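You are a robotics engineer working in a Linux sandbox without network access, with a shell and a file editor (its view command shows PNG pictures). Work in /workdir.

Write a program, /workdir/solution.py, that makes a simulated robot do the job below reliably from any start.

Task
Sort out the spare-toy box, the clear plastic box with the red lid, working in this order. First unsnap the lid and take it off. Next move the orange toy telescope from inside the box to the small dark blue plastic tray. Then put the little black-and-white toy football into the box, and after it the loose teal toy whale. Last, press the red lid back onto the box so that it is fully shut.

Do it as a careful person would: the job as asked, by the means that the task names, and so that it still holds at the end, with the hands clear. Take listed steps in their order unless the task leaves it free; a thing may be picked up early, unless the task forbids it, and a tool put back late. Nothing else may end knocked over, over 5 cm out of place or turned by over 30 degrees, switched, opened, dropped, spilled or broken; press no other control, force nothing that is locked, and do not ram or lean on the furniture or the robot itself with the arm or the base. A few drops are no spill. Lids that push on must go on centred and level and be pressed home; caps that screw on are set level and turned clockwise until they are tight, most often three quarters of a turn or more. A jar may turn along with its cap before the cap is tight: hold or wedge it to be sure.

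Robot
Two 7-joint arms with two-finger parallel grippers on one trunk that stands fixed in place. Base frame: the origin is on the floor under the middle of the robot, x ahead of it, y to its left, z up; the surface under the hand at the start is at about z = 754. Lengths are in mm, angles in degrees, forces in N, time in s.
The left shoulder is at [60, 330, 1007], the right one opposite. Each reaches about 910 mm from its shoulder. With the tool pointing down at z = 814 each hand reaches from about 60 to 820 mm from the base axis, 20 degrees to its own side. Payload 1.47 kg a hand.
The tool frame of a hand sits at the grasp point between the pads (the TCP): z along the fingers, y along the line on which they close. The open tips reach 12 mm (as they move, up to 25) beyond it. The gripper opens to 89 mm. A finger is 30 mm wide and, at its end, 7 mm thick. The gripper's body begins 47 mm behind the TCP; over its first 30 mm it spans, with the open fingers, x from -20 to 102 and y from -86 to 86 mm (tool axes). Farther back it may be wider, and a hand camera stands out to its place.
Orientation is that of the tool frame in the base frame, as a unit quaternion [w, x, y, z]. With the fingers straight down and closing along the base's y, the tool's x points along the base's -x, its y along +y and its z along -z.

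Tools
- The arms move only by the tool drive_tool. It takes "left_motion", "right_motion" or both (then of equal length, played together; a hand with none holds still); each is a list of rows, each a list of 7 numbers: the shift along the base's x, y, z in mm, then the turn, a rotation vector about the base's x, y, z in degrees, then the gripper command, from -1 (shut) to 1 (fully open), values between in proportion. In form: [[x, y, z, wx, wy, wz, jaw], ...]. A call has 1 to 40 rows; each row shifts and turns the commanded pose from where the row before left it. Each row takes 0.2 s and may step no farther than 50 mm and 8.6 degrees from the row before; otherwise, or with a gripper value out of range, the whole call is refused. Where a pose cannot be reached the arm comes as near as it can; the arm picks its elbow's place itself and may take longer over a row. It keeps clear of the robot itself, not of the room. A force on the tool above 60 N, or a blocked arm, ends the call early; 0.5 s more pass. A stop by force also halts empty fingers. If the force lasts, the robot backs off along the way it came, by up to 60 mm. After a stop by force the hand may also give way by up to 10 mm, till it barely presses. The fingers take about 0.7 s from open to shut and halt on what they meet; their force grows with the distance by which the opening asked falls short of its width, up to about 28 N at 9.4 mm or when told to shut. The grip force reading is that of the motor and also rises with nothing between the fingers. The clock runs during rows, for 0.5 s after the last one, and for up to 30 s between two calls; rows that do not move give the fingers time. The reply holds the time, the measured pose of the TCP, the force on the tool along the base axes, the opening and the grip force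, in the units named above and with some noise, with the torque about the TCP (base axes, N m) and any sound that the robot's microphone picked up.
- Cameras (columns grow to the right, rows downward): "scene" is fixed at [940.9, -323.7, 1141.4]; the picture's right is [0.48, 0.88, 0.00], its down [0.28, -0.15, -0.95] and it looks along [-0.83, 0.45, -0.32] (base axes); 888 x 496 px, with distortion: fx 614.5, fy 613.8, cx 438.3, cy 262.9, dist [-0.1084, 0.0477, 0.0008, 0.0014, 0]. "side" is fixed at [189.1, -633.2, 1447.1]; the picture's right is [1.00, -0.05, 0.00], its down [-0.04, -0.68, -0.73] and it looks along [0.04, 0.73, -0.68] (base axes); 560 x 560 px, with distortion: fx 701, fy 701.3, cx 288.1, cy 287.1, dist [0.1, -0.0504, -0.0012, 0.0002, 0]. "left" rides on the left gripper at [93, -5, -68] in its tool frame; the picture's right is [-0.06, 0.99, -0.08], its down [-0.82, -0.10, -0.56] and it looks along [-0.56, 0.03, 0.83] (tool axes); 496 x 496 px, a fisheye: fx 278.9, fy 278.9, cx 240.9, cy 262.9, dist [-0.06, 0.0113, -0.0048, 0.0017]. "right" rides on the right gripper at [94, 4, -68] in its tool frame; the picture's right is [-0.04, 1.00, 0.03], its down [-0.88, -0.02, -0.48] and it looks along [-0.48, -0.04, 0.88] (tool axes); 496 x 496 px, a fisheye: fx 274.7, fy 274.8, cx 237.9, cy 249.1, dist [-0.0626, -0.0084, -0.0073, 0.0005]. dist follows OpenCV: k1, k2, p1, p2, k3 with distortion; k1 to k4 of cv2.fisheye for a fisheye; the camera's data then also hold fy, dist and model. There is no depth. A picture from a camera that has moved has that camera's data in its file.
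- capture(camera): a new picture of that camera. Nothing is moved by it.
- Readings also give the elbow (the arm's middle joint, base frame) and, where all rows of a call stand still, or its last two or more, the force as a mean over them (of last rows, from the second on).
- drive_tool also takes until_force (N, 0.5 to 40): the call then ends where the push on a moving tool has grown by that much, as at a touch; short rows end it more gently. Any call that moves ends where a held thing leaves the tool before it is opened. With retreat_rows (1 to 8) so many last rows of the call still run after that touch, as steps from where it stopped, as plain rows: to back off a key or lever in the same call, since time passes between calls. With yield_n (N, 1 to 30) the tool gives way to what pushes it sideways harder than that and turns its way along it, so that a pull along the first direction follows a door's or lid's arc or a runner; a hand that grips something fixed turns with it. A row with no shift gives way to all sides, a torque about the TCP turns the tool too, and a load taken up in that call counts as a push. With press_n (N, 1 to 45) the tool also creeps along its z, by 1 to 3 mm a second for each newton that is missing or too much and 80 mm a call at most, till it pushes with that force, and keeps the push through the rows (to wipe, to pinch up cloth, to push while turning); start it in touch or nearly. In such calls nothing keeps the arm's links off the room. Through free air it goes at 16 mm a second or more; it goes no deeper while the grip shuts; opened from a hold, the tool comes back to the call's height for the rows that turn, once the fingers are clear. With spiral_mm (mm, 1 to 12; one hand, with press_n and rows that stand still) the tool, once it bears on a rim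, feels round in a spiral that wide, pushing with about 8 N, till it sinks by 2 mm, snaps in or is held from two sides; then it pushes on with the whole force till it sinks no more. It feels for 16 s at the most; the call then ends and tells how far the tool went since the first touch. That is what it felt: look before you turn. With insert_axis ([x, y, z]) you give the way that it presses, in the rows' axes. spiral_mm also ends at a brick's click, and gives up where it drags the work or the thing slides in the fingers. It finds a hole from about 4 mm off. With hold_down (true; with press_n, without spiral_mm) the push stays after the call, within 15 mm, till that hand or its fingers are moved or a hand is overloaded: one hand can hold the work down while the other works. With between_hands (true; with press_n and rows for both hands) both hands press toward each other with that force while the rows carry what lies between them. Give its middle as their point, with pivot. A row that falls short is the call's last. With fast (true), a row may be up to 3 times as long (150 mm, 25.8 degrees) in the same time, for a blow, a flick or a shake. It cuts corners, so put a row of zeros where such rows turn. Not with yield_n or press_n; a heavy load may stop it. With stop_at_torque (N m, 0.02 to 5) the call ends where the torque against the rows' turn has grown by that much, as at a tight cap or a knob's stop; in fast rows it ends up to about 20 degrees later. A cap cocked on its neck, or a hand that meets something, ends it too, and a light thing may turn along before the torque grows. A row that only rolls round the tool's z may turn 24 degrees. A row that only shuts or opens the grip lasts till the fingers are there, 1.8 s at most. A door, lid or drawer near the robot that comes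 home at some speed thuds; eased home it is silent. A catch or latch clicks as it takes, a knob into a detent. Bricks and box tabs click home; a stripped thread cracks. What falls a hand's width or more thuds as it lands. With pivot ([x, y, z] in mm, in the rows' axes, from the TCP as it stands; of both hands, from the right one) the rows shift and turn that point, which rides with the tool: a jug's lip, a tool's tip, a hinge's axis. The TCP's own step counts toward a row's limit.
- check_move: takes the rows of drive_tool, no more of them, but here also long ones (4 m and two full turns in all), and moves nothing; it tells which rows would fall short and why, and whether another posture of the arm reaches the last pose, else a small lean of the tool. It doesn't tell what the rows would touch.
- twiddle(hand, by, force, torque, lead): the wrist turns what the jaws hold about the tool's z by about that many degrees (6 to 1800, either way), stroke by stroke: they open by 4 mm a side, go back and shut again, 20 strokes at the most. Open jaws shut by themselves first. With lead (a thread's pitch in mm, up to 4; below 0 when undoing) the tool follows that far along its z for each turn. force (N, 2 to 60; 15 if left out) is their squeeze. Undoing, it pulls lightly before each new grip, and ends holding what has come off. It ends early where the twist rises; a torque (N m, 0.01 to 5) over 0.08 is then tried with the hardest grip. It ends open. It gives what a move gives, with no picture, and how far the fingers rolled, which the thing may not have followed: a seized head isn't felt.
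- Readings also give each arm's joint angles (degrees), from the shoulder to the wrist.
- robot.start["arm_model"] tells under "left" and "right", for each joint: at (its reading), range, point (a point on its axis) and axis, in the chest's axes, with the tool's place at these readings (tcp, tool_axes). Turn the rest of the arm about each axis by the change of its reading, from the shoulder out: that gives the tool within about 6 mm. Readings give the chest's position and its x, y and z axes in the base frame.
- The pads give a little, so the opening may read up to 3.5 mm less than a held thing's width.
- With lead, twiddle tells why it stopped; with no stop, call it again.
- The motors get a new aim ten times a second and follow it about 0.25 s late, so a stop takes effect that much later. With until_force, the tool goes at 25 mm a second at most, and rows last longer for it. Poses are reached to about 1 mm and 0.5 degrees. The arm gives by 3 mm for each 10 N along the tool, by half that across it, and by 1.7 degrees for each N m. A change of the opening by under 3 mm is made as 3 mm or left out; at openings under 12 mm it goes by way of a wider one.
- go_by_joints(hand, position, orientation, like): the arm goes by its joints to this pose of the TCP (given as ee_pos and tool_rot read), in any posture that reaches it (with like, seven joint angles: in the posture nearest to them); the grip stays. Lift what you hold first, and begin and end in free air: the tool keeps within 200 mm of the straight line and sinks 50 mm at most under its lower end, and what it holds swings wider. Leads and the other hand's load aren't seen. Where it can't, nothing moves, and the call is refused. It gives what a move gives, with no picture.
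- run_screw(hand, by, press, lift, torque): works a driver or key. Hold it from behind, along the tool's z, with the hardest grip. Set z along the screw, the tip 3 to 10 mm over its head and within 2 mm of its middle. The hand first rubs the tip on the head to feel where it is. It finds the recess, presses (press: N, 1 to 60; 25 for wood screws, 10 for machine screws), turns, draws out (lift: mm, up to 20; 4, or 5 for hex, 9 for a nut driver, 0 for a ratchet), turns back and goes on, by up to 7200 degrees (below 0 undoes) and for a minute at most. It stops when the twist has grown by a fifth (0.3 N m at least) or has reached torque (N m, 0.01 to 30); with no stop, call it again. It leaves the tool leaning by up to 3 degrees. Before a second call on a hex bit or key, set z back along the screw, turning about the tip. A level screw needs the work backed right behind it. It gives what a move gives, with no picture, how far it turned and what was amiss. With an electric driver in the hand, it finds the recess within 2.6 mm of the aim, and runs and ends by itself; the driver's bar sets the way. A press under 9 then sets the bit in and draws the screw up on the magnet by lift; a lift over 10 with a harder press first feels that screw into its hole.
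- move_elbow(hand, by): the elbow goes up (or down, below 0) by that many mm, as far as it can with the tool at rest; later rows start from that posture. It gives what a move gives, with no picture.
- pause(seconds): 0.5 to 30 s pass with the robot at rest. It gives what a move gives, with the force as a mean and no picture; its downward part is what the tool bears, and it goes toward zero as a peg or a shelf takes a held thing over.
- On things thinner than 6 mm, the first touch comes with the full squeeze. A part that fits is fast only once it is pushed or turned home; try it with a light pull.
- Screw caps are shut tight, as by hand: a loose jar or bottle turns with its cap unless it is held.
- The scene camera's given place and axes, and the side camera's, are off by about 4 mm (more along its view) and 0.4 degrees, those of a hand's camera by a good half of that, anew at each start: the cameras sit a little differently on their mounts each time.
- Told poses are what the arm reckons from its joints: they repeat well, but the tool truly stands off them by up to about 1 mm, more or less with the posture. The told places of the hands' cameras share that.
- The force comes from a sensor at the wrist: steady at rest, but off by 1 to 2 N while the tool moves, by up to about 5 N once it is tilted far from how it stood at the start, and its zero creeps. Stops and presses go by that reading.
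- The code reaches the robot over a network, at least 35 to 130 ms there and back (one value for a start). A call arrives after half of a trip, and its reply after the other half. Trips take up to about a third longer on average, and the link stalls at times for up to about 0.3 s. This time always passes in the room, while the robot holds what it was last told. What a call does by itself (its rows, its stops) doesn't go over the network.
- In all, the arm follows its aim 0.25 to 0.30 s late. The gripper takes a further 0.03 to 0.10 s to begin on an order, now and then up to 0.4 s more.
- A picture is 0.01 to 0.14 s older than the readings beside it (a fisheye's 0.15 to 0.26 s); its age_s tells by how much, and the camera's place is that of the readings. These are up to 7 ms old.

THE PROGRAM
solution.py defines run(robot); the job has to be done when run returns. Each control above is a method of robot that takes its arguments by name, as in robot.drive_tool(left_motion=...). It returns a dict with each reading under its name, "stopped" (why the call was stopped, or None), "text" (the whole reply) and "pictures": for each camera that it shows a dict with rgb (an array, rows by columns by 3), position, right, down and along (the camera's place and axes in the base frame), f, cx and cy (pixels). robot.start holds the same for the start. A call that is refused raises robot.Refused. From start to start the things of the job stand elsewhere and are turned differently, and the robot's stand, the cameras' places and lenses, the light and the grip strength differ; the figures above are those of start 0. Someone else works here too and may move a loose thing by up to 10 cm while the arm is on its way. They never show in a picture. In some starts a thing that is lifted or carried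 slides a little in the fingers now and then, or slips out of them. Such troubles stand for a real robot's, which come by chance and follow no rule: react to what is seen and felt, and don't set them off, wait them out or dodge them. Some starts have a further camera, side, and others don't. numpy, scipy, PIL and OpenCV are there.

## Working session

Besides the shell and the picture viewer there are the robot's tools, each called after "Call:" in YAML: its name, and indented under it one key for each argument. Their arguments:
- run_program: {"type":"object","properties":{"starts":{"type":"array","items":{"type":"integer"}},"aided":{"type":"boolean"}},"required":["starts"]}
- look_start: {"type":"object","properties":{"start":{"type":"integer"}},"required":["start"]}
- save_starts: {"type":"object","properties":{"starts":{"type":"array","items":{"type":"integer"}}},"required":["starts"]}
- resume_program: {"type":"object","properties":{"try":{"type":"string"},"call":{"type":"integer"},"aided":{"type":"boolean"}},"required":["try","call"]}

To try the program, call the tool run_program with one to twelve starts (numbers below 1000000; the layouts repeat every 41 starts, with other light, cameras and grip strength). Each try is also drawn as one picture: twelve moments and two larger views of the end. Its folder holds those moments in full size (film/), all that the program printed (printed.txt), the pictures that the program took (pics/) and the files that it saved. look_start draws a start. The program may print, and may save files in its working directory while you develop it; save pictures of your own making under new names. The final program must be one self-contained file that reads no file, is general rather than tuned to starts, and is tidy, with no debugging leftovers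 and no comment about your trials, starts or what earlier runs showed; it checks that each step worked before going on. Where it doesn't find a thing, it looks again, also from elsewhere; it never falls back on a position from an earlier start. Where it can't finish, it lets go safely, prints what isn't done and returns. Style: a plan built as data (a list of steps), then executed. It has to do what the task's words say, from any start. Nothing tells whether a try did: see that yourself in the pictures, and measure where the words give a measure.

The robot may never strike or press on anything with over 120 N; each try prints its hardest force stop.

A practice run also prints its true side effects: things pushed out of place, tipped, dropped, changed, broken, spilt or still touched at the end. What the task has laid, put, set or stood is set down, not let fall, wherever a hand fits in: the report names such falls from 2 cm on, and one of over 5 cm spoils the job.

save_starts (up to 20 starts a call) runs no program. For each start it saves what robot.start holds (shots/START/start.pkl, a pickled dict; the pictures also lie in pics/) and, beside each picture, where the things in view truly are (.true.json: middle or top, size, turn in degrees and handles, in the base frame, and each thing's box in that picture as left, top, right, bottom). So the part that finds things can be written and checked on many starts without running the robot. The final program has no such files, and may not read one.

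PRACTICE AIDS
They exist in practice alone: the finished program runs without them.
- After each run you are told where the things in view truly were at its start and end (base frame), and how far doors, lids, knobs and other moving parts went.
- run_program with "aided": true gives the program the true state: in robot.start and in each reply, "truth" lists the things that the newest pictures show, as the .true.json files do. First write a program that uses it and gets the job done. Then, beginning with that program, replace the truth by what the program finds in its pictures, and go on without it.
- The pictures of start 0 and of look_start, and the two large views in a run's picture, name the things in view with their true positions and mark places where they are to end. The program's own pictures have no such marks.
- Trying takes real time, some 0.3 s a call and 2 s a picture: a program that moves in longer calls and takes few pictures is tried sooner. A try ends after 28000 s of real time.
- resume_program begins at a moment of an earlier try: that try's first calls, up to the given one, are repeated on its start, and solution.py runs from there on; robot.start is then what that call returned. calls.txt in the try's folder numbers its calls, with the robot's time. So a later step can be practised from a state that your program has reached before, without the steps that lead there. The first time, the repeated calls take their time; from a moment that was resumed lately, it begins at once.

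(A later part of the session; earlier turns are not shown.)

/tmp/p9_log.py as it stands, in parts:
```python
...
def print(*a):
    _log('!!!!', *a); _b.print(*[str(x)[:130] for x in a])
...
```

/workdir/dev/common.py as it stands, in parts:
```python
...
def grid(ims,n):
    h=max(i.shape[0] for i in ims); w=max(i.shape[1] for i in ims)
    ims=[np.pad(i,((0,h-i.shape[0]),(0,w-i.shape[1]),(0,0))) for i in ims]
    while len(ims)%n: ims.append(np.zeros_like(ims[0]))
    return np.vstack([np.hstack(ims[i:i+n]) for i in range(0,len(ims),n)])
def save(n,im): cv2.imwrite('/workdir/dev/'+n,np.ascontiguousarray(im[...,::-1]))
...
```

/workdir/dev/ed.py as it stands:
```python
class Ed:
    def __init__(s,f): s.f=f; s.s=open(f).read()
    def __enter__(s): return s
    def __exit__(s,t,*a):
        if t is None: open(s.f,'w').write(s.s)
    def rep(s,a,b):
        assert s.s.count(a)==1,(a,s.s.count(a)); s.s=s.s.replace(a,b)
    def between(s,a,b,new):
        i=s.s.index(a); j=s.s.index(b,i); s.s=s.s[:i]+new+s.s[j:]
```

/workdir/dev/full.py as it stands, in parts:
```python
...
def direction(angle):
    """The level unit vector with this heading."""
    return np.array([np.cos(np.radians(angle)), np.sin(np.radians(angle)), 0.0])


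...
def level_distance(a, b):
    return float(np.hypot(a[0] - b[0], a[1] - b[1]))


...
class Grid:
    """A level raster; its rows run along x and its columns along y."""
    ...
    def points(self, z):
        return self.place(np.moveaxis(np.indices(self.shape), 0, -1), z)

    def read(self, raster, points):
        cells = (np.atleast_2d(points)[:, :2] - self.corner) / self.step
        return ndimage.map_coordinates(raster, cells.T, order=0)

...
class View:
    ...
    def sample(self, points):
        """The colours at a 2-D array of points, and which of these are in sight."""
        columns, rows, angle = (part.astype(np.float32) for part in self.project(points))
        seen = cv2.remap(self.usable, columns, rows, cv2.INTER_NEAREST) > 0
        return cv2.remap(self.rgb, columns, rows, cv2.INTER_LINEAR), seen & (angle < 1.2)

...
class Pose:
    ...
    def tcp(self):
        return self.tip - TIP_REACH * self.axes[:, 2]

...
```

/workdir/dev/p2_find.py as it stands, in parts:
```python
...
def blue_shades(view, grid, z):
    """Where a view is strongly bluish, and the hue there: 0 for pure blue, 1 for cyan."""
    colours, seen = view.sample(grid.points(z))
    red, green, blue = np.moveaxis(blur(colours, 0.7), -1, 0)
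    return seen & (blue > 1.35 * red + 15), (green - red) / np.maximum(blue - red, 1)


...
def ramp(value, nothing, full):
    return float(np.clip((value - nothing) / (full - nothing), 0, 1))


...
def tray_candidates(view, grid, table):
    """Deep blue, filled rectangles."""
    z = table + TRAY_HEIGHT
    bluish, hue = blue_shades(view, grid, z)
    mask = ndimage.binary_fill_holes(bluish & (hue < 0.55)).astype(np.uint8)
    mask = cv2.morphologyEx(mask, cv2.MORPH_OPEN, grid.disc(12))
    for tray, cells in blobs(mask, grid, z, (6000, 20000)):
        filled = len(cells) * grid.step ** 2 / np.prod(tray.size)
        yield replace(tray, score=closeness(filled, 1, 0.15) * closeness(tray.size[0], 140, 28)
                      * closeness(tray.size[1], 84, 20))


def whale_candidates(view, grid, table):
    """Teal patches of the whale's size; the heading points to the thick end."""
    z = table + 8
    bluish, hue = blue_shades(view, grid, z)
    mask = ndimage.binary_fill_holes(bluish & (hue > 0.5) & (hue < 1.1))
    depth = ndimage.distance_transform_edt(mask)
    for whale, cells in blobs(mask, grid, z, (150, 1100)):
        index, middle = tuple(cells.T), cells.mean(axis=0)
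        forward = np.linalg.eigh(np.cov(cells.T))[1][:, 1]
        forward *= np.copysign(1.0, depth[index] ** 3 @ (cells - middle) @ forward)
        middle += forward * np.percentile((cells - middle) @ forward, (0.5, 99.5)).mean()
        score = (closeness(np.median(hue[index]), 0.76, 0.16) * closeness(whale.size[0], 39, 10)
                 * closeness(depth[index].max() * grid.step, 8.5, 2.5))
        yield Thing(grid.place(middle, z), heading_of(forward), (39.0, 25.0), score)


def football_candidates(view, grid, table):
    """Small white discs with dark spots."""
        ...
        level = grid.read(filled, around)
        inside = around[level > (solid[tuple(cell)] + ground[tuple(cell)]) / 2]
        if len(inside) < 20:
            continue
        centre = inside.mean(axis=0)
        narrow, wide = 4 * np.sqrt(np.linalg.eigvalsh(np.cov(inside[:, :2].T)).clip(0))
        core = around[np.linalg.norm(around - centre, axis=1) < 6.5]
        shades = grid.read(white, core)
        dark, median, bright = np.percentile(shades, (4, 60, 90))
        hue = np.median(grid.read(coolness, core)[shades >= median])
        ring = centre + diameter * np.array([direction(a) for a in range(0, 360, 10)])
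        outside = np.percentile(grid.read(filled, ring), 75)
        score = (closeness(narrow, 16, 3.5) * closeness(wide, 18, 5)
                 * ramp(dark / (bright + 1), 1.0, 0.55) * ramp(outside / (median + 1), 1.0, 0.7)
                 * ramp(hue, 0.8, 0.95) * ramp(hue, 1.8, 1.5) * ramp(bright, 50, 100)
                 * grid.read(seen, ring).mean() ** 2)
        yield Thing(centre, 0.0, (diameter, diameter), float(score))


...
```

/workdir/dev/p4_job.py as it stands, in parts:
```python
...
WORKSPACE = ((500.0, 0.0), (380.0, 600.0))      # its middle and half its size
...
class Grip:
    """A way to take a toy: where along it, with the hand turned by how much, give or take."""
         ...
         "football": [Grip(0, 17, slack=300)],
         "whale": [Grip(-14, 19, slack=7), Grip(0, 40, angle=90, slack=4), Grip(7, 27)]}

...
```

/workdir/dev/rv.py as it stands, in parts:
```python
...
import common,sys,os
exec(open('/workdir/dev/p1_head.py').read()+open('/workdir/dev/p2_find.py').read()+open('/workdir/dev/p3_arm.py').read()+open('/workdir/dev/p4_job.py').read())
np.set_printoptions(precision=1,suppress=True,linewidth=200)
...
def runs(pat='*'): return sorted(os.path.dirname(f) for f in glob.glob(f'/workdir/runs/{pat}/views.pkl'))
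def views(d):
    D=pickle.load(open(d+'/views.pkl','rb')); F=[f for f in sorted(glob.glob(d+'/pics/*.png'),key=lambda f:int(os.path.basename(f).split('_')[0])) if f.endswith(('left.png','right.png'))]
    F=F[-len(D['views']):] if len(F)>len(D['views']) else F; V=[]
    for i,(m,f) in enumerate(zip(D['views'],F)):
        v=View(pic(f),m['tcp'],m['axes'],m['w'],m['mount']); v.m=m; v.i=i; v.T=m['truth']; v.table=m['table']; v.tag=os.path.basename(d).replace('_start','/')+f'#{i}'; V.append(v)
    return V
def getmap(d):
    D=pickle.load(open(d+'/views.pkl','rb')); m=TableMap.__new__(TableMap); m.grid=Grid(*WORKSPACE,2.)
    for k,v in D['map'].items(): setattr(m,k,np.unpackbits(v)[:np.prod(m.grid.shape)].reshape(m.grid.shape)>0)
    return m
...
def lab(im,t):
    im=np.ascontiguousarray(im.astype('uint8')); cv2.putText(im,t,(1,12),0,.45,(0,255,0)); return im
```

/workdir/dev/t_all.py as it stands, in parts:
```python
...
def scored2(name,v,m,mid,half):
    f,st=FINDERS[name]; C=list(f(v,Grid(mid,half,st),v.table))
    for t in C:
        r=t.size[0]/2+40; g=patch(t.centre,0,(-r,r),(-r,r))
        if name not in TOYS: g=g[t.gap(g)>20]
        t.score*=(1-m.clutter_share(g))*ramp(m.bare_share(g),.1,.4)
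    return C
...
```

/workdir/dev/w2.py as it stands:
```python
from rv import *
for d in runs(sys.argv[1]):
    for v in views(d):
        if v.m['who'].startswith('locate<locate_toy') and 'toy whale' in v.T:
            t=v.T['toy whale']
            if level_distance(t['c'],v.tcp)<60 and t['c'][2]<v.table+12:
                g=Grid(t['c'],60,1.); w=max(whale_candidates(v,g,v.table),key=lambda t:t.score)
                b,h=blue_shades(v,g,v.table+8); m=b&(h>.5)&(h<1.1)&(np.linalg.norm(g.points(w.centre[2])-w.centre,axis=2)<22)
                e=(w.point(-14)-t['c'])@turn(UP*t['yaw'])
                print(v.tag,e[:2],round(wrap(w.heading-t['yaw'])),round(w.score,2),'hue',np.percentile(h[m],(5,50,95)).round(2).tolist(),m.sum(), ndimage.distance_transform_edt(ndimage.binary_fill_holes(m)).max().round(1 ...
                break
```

```bash
cd /workdir/dev && cat t_all.py tv.py; cat > w3.py <<'E'
from rv import *
for d in runs('01[89]*'):
    o=[]
    for v in views(d)[:5]:
        for n,r,z in (('toy tray',25,10),('toy whale',8,8)):
            if n not in v.T: continue
            t=v.T[n]; c=t['c']+(7*direction(t['yaw']+90) if 'whale' in n else 0); g=Grid(c,r,1.); b,h=blue_shades(v,g,v.T['toy tray']['c'][2]-4+z)
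            if b.mean()>.4: o.append(f"{v.m['side'][0]}{n[4]}{np.median(h[b]):.2f}")
    print(d[-11:],*sorted(o,key=lambda s:s[1]+s[0]))
E
python3 w3.py
```

```text
from tv import *
def scored2(name,v,m,mid,half):
    f,st=FINDERS[name]; C=list(f(v,Grid(mid,half,st),v.table))
    for t in C:
        r=t.size[0]/2+40; g=patch(t.centre,0,(-r,r),(-r,r))
        if name not in TOYS: g=g[t.gap(g)>20]
        t.score*=(1-m.clutter_share(g))*ramp(m.bare_share(g),.1,.4)
    return C
def job(d):
    m=getmap(d); o=[]
    for v in views(d):
        far=v.tcp[2]>v.table+230
        if v.i<5: v.table=views(d)[8].table
        for n in ('tray','whale','football','telescope'):
            T=v.T.get(NAMES[n])
            if not T: continue
            for t in scored2(n,v,m,*(WORKSPACE if far else (v.tcp,190))):
                if level_distance(t.centre,T['c'])>22 and t.score>.25: o.append((n,far,round(t.score,2),v.tag,t.centre[:2].round()))
    return o
if __name__=='__main__':
    with Pool(2) as p: R=sum(p.map(job,runs(sys.argv[1])),[])
    for n in ('tray','whale','football','telescope'):
        for far in (0,1):
            r=sorted([x for x in R if x[0]==n and x[1]==far],key=lambda x:-x[2]); print(n,'far' if far else 'close',len(r),*[f'{x[2]} {x[3]} {x[4]}' for x in r[:6]],sep=' | ')
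from rv import *
from multiprocessing import Pool
def startviews(d):
    V=[];M=[]
    for h in('left','right'):
        q=d[h+'_tool_rot']; M.append(np.zeros(6))
        V.append(View(d['pictures'][h],np.array(d[h+'_ee_pos']),Rotation.from_quat([*q[1:],q[0]]).as_matrix(),d[h+'_gripper_width'],M[-1]))
    return V,M
def scored(name,V,m,z):
    f,st=FINDERS[name]; C=[x for v in V for x in f(v,Grid(*WORKSPACE,st),z)]
    for t in C:
        r=t.size[0]/2+40; g=patch(t.centre,0,(-r,r),(-r,r))
        if name not in TOYS: g=g[t.gap(g)>20]
        t.score*=(1-m.clutter_share(g))*ramp(m.bare_share(g),.1,.4)
    return C
def job(s):
    d,T=load(s); z0=T['spare toy box']['foot_top_z'][0]; V,M=startviews(d); G=Grid(*WORKSPACE,2.0)
    z=calibrate(V,M,G,754.,10.); m=TableMap(V,G,z); o=f'{s}'
    for n in ('lid','tray','whale','football'):
        c=T[NAMES[n]].get('centre',T[NAMES[n]].get('top')); C=scored(n,V,m,z)
        good=[x for x in C if level_distance(x.centre,c)<(45 if n=='lid' else 18)]; bad=[x for x in C if level_distance(x.centre,c)>=(45 if n=='lid' else 18)]
        g=max(good,key=lambda x:x.score,default=None); b=max(bad,key=lambda x:x.score,default=None)
        o+=f" {g.score if g else 0:.2f}/{b.score if b else 0:.2f}"+(f'@{b.centre[:2].round()}' if b and b.score>.25 else '')
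        if g: m.exempt(g)
    return o.replace('0.','.')
if __name__=='__main__':
    with Pool(2) as p: print('\n'.join(p.map(job,S)))
/018_start1 lt0.32 lt0.33 rt0.35 rt0.36 lw0.68 lw0.66 rw0.69 rw0.69
018_start10 lt0.26 lt0.26 lt0.25 rt0.27 rt0.27 lw0.71 lw0.73 rw0.74 rw0.78
018_start20 lt0.37 lt0.37 rt0.33 rt0.31 lw0.75 lw0.74 rw0.71 rw0.71
018_start21 lt0.34 rt0.32 rt0.34 lw0.77 lw0.84 rw0.75 rw0.78
/018_start5 lt0.48 lt0.43 rt0.36 rt0.34 lw0.90 lw0.91 rw0.81 rw0.81
/018_start9 lt0.31 lt0.33 rt0.30 rt0.30 lw0.70 lw0.71 rw0.71 rw0.74
/019_start0 lt0.38 rt0.30 rt0.31 lw0.84 lw0.85 lw0.83 rw0.67 rw0.72
019_start11 lt0.38 lt0.38 rt0.30 rt0.30 lw0.77 lw0.76 rw0.66 rw0.67
019_start14 lt0.31 lt0.31 rt0.31 rt0.31 lw0.65 lw0.68 rw0.69 rw0.69
019_start15 lt0.29 lt0.29 rt0.26 rt0.26 lw0.61 lw0.61 lw0.63 rw0.62 rw0.63
019_start16 lt0.28 lt0.30 rt0.35 rt0.36 lw0.62 lw0.59 rw0.71 rw0.73
/019_start2 lt0.33 lt0.34 rt0.35 rt0.34 lw0.68 lw0.64 rw0.71 rw0.72
019_start24 lt0.34 lt0.34 lt0.34 rt0.40 rt0.40 lw0.72 lw0.73 rw0.87 rw0.86
019_start28 lt0.29 lt0.31 rt0.29 rt0.32 lw0.66 lw0.65 rw0.65 rw0.64
/019_start3 lt0.25 lt0.27 rt0.30 rt0.31 lw0.59 lw0.59 rw0.66 rw0.65
/019_start7 lt0.35 lt0.34 rt0.38 rt0.34 lw0.75 rw0.80 rw0.82
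```

```bash
cd /workdir/dev && python3 - <<'E'
from ed import Ed
with Ed('p2_find.py') as e:
    e.rep("(hue < 0.55)","(hue < 0.6)")
    e.rep("(hue > 0.5) &","(hue > 0.45) &")
    e.rep("0.76, 0.16)","0.73, 0.19)")
with Ed('p4_job.py') as e:
    e.rep("Grip(-14, 19,","Grip(-15, 19,")
E
./mk; time python3 t_all.py '01[89]*'; python3 tv.py | paste - - | column -t -s$'\t'; python3 w2.py '01[89]*' | cut -d h -f1 | paste - - - -
```

```text
1371 full.py
tray | close | 4 | 0.55 018/20#21 [353.   8.] | 0.51 018/20#17 [354.  10.] | 0.49 018/5#17 [350.  -6.] | 0.27 018/5#5 [352.  -1.]
tray | far | 1 | 0.28 019/14#4 [ 637. -137.]
whale | close | 3 | 0.39 018/10#18 [540. 501.] | 0.35 019/0#11 [ 199. -185.] | 0.27 018/10#7 [543. 503.]
whale | far | 6 | 0.42 019/0#1 [ 216. -455.] | 0.36 019/7#4 [643.  83.] | 0.32 018/10#2 [545. 505.] | 0.31 019/0#1 [ 211. -409.] | 0.3 019/0#3 [ 221. -584.] | 0.27 019/16#4 [620. 482.]
football | close | 47 | 0.95 019/15#12 [438. 225.] | 0.92 019/15#13 [439. 226.] | 0.81 019/15#8 [435. 224.] | 0.79 019/2#16 [390.  27.] | 0.73 019/2#8 [390.  26.] | 0.68 019/0#8 [381. 151.]
football | far | 31 | 0.59 019/0#0 [655. -75.] | 0.53 019/7#1 [ 508. -225.] | 0.48 018/9#3 [560. -38.] | 0.46 018/1#1 [ 605. -181.] | 0.45 019/11#3 [486. -69.] | 0.44 018/1#3 [ 603. -180.]
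telescope | close | 21 | 0.67 019/24#8 [251. 260.] | 0.62 019/24#14 [252. -21.] | 0.59 019/24#8 [254.  55.] | 0.54 019/24#9 [ 272. -117.] | 0.53 019/24#12 [261. 169.] | 0.51 018/5#18 [554. 426.]
telescope | far | 58 | 0.66 019/24#3 [822.  15.] | 0.64 019/24#0 [855.  58.] | 0.64 019/24#1 [813.   9.] | 0.58 019/24#3 [794. -46.] | 0.57 019/24#1 [789. -52.] | 0.55 019/24#1 [ 291. -338.]
018/1#20 [ -6.4 -13.5] 83 0.87 	018/10#14 [ -4.3 -12.7] 81 0.95 	018/20#14 [ -4.2 -11.9] 82 0.96 	018/21#16 [ -3.7 -13.3] 82 0.93 
018/5#11 [ -5.5 -13. ] 80 0.94 	018/9#14 [ -5.7 -12.5] 81 0.96 	019/0#14 [ -3.6 -11.8] 83 0.91 	019/11#14 [ -3.5 -12.2] 83 0.89 
019/14#15 [ -5.2 -12.6] 82 0.96 	019/15#14 [ -3.9 -13.2] 81 0.82 	019/16#14 [ -4.3 -13.5] 83 0.96 	019/2#14 [ -6.5 -13.4] 81 0.92 
019/24#14 [ -5.1 -12.7] 83 0.82 	019/28#14 [ -3.7 -11.4] 82 0.91 	019/3#14 [ -4.6 -12.6] 84 0.94 	019/7#14 [ -5.4 -13.4] 82 0.88 
real	1m25.796s
user	2m41.779s
sys	0m6.039s
bash: column: command not found
```

```bash
cd /workdir/dev && cat > b1.py <<'E'
from rv import *
ims=[]
def crop(v,c,t):
    g=Grid(c,20,.25); im,_=v.sample(g.points(v.table+9.5)); return lab(im,t)
for r,i,c in [('019_start15',12,(438,225)),('019_start15',8,(435,224)),('019_start2',16,(390,27)),('019_start2',8,(390,26)),('019_start0',8,(381,151)),('019_start7',1,(508,-225))]:
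    v=views('/workdir/runs/'+r)[i]; ims.append(crop(v,c,v.tag))
for d in runs('019*')[:9]:
    V=views(d); k=0
    for v in V:
        t=v.T.get('toy football')
        if t and level_distance(t['c'],v.tcp)<70 and t['c'][2]<v.table+16 and v.i>8:
            if k==0 or (k==1 and t['c'][2]>v.table+10.5):
                s=max([x.score for x in football_candidates(v,Grid(t['c'],40,1.),v.table) if level_distance(x.centre,t['c'])<8],default=0)
                ims.append(crop(v,t['c'],v.tag+' %.2f'%s)); k+=1
save('a.png',grid(ims,6))
E
python3 b1.py;  python3 tv.py | paste - -
```

```text
0 .43/.00 .00/.00 .58/.00 .40/.20	1 .48/.00 .74/.00 .54/.05 .82/.38@[ 605. -181.]
2 .79/.03 .56/.00 .81/.06 .96/.24	3 .53/.00 .85/.00 .84/.00 .77/.31@[ 339. -326.]
4 .56/.00 .62/.00 .79/.05 .96/.19	5 .45/.00 .76/.00 .59/.09 .95/.19
6 .51/.00 .91/.00 .93/.04 .41/.30@[523. -99.]	7 .53/.00 .83/.00 .79/.02 .76/.60@[ 508. -226.]
8 .48/.00 .85/.00 .78/.01 1.00/.22	9 .50/.37@[616. 215.] .80/.00 .75/.00 .42/.15
10 .36/.00 .76/.00 .88/.00 1.00/.21	11 .41/.00 .68/.00 .82/.02 .97/.10
12 .37/.00 .80/.00 .77/.04 .54/.39@[42. -58.]	13 .49/.19 .52/.00 .67/.07 1.00/.37@[602.  57.]
14 .58/.44@[57. 219.] .27/.00 .85/.00 .82/.13	15 .36/.00 .78/.00 .53/.05 .00/.07
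16 .55/.00 .88/.00 .62/.01 .93/.18	17 .62/.00 .85/.00 .51/.00 .97/.25@[654. 223.]
18 .62/.00 .83/.00 .87/.00 .97/.25	19 .52/.00 .72/.00 .70/.02 .99/.26@[323.  41.]
20 .41/.00 .75/.00 .58/.07 .65/.44@[ 479. -122.]	21 .65/.00 .89/.00 1.00/.03 .84/.03
22 .63/.00 .74/.00 .76/.02 .95/.18	24 .40/.00 .73/.00 .81/.04 .63/.30@[ 39. -163.]
25 .58/.00 .83/.00 .95/.11 .80/.14	26 .68/.00 .83/.00 .67/.05 .92/.46@[ 421. -144.]
28 .53/.00 .79/.00 .66/.28@[563. 374.] .97/.17	29 .56/.00 .88/.00 .73/.00 .99/.19
```

View /workdir/dev/a.png

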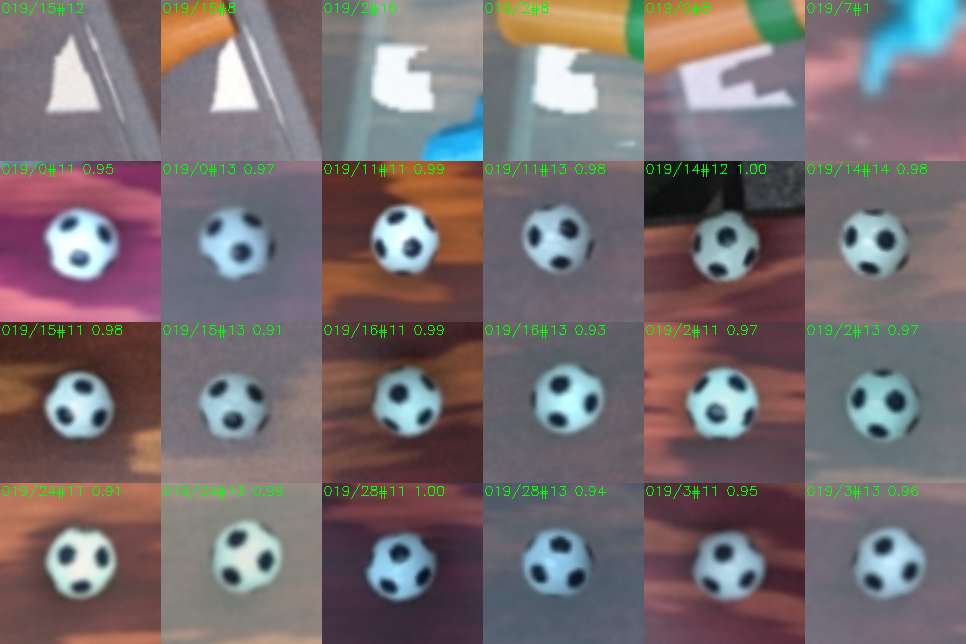

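```bash
cd /workdir/dev && python3 - <<'E'
from ed import Ed
with Ed('p2_find.py') as e:
    e.rep("        dark, median, bright = np.percentile(shades, (4, 60, 90))\n","""        median, bright = np.percentile(shades, (60, 90))
        spots = np.percentile(shades / (grid.read(filled, core) + 1), 4)
        faintest = np.interp(np.linalg.norm(view.origin - centre), (190, 340), (0.65, 1.0))
""")
    e.rep("* ramp(dark / (bright + 1), 1.0, 0.55) * ramp(outside / (median + 1), 1.0, 0.7)","* ramp(spots, faintest, 0.6 * faintest) * ramp(outside / (median + 1), 1.0, 0.7)")
E
cat > b2.py <<'E'
from t_all import *
def job(d):
    m=getmap(d); V=views(d); far=[];near=[];bad=[0];badf=[0]
    for v in V:
        if v.i<5: v.table=V[8].table
        t=v.T.get('toy football')
        if not t: continue
        isfar=v.tcp[2]>v.table+230
        C=scored2('football',v,m,*(WORKSPACE if isfar else (v.tcp,190)))
        s=max([x.score for x in C if level_distance(x.centre,t['c'])<15],default=0)
        (badf if isfar else bad).extend(x.score for x in C if level_distance(x.centre,t['c'])>22)
        if v.i<5: far.append(s)
        elif level_distance(t['c'],v.tcp)<70 and t['c'][2]<v.table+16 and v.i>8: near.append(s)
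    return f'{d[-11:]} far {max(far):.2f}/{max(badf):.2f} near {min(near):.2f}/{max(bad):.2f}'
with Pool(2) as p: print(*p.map(job,runs(sys.argv[1])),sep='\n')
E
python3 b2.py '01[89]*' | paste - -; python3 tv.py | awk '{print $1, $(NF-($NF~/]/?($(NF-1)~/@\[./?1:2):0))}' | cut -d@ -f1 | paste - - - - - - -
```

```text
/018_start1 far 1.00/0.27 near 0.00/0.12	018_start10 far 0.99/0.20 near 0.00/0.24
018_start20 far 0.71/0.35 near 0.00/0.30	018_start21 far 1.00/0.07 near 0.00/0.15
/018_start5 far 1.00/0.14 near 0.00/0.27	/018_start9 far 0.87/0.43 near 0.00/0.10
/019_start0 far 0.50/0.16 near 0.00/0.16	019_start11 far 1.00/0.32 near 0.00/0.24
019_start14 far 0.99/0.30 near 0.00/0.13	019_start15 far 0.99/0.15 near 0.89/0.20
019_start16 far 0.88/0.18 near 0.00/0.31	/019_start2 far 0.99/0.17 near 0.00/0.21
019_start24 far 1.00/0.16 near 0.00/0.38	019_start28 far 0.99/0.29 near 0.00/0.15
/019_start3 far 0.62/0.17 near 0.00/0.07	/019_start7 far 0.69/0.27 near 0.00/0.15
0 .17/.06	1 .82/.10	2 .96/.07	3 .65/.12	4 .96/.08	5 .95/.05	6 .25/.23
7 .59/.29	8 1.00/.06	9 .21/.12	10 1.00/.16	11 .97/.07	12 .42/.21	13 1.00/.37
14 .82/.08	15 .00/.05	16 .93/.06	17 .77/.06	18 .97/.25	19 .99/.21	20 .48/.23
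21 .84/.03	22 .95/.09	24 .67/.17	25 .80/.07	26 .87/.22	28 .97/.15	29 .99/.15
```

```bash
cd /workdir/dev && sed -i 's/ramp(spots, faintest, 0.6 \* faintest)/ramp(spots, faintest, faintest - 0.28)/' p2_find.py && sed -i "s/and v.i>8: near/and v.i>8 and v.m['side']=='right': near/" b2.py && python3 b2.py '01[89]*' | paste - -; python3 tv.py | awk '{print $1, $(NF-($NF~/]/?($(NF-1)~/@\[./?1:2):0))}' | cut -d@ -f1 | paste - - - - - - -; ./mk
```

```text
/018_start1 far 1.00/0.33 near 0.70/0.15	018_start10 far 0.99/0.28 near 0.93/0.28
018_start20 far 0.95/0.39 near 0.89/0.34	018_start21 far 1.00/0.08 near 0.30/0.15
/018_start5 far 1.00/0.20 near 0.92/0.27	/018_start9 far 0.99/0.48 near 0.97/0.10
/019_start0 far 0.71/0.23 near 0.93/0.15	019_start11 far 1.00/0.45 near 0.96/0.24
019_start14 far 0.99/0.33 near 0.96/0.13	019_start15 far 0.99/0.21 near 0.89/0.19
019_start16 far 0.88/0.26 near 0.91/0.29	/019_start2 far 0.99/0.21 near 0.92/0.21
019_start24 far 1.00/0.22 near 0.94/0.38	019_start28 far 0.99/0.29 near 0.87/0.18
/019_start3 far 0.75/0.24 near 0.90/0.10	/019_start7 far 0.88/0.38 near 0.86/0.22
0 .24/.09	1 .82/.15	2 .96/.07	3 .77/.18	4 .96/.12	5 .95/.07	6 .36/.32
7 .76/.41	8 1.00/.08	9 .31/.15	10 1.00/.24	11 .97/.08	12 .61/.30	13 1.00/.37
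14 .82/.12	15 .00/.08	16 .93/.08	17 .97/.08	18 .97/.25	19 .99/.21	20 .68/.33
21 .84/.03	22 .95/.13	24 .82/.24	25 .80/.10	26 .92/.31	28 .97/.17	29 .99/.19
1373 full.py
```

```bash
cd /workdir/dev && cat > b3.py <<'E'
from t_all import *
ims=[]
for r in ('018_start21','018_start1'):
    d='/workdir/runs/'+r; m=getmap(d)
    for v in views(d):
        t=v.T.get('toy football')
        if t and level_distance(t['c'],v.tcp)<70 and t['c'][2]<v.table+16 and v.i>8 and v.m['side']=='right':
            s=max([x.score for x in scored2('football',v,m,v.tcp,190) if level_distance(x.centre,t['c'])<15],default=0)
            print(v.tag,v.m['who'],round(s,2))
            if s<.8: ims.append(lab(v.sample(Grid(t['c'],40,.4).points(v.table+9.5))[0],v.tag))
save('a.png',grid(ims,4))
E
python3 b3.py; ./lg 018 21 | grep "spot football"
```

```text
018/21#10 locate<locate_toy 0.3
018/21#13 locate<locate_toy 0.96
018/21#15 locate<locate_container 0.8
018/21#17 locate<locate_container 0.81
018/21#18 locate<locate_container 0.76
018/1#11 locate<locate_toy 0.97
018/1#17 locate<locate_toy 0.7
018/1#19 locate<locate_container 0.85
018/1#21 locate<locate_container 0.85
018/1#22 locate<locate_container 0.89
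 spot football [362.9 100.3 765.3] h0 tilt[0 0] s1.00 ERR [-0.1 -0.7] -9
 spot football [362.6 99.6 765.3] h0 tilt[0 0] s0.96 ERR [-0.4 -1.4] -9
 spot football [362.8 99.6 763.9] h0 tilt[0 0] s0.95 ERR [-0.2 -1.4] -9
 spot football [364.1 100.5 765] h0 tilt[0 0] s0.99 ERR [1.1 -0.5] -9
 spot football [340.7 169.1 765] h0 tilt[0 0] s0.81 ERR [0.7 -1.9] -6
 spot football [340.3 168.9 765] h0 tilt[0 0] s0.85 ERR [0.3 -2.1] -6
```

View /workdir/dev/a.png

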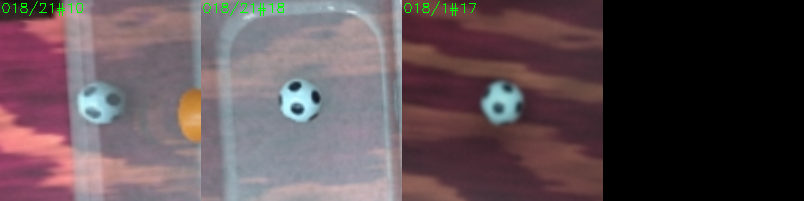

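```bash
cd /workdir/dev && sed -i 's/(190, 340), (0.65, 1.0))/(190, 340), (0.78, 1.0))/' p2_find.py && python3 b2.py '01[89]*' | paste - -
```

```text
/018_start1 far 1.00/0.33 near 0.89/0.17	018_start10 far 0.99/0.28 near 0.93/0.35
018_start20 far 0.95/0.39 near 0.89/0.41	018_start21 far 1.00/0.08 near 0.61/0.15
/018_start5 far 1.00/0.20 near 0.92/0.27	/018_start9 far 0.99/0.48 near 0.97/0.10
/019_start0 far 0.71/0.23 near 0.93/0.47	019_start11 far 1.00/0.45 near 0.96/0.24
019_start14 far 0.99/0.33 near 0.96/0.14	019_start15 far 0.99/0.21 near 0.89/0.56
019_start16 far 0.88/0.26 near 0.91/0.42	/019_start2 far 0.99/0.21 near 0.92/0.21
019_start24 far 1.00/0.22 near 0.94/0.38	019_start28 far 0.99/0.29 near 0.87/0.34
/019_start3 far 0.75/0.24 near 0.90/0.16	/019_start7 far 0.88/0.38 near 0.86/0.22
```

```bash
cd /workdir/dev && sed -i 's/(190, 340), (0.78, 1.0))/(190, 340), (0.76, 1.0))/' p2_find.py && ./mk && python3 -m pyflakes full.py; awk 'length>100{print FILENAME": "FNR": "$0}' p[1-4]*.py; cat sm.py
```

```text
1373 full.py
p4_job.py: 224:         best = max((thing for thing in sights if thing.score > least_score), key=credit, default=None)
p4_job.py: 498:         free = not self.crowding(patch(home.centre, home.heading, (-75, 75), (-38, 38)), ["tray"], 0)
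import sys,glob,re,numpy as np
for f in sorted(glob.glob(f'/workdir/runs/{sys.argv[1]}*/log.txt')):
    L=open(f).read().split('\n'); sc={}; er={}; o=[]; mf=0
    for i,l in enumerate(L):
        m=re.search(r'spot (\w+) .* s([\d.]+)( ERR \[(.*?)\] (\S+))?',l)
        if m:
            sc.setdefault(m[1],[]).append(m[2].lstrip('0').replace('1.00','1'))
            if m[3]: er.setdefault(m[1],[]).append(np.hypot(*map(float,m[4].split())))
        m=re.search(r'spot (\w+) NONE',l)
        if m: sc.setdefault(m[1],[]).append('-')
        m=re.search(r'fit lid .* s([\d.]+)',l)
        if m: sc.setdefault('fit',[]).append(m[1].lstrip('0'))
        if 'heard' in l: o.append(l.split()[0]+':'+l.split('heard:')[1].strip()[:20])
        if '!!!!' in l: o.append('{'+re.sub('.*the held thing left.*','LOST',l.split(': ',1)[-1])[:50]+'}')
        m=re.search(r'^(\d+) \S+ (pick|put)<.* w([\d.]+) ',l)
        if m and float(m[3])<35 and (not o or o[-1]!='w%.0f'%float(m[3])): o.append('w%.0f'%float(m[3]))
        m=re.search(r'^(\d+) \S+ (\w+).* F \[(.*?)\]',l)
        if m and m[2]!='press_lid':
            F=np.linalg.norm(list(map(float,m[3].split())))
            if F>6: o.append(f'{m[1]}:{m[2]}F{F:.0f}')
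    print(f.split('/')[-2],' '.join(o)); print('    ',' | '.join(f"{k[:4]} {' '.join(v)}"+(f" e{max(er[k]):.0f}" if k in er else '') for k,v in sc.items()))
python3.13: No module named pyflakes
```

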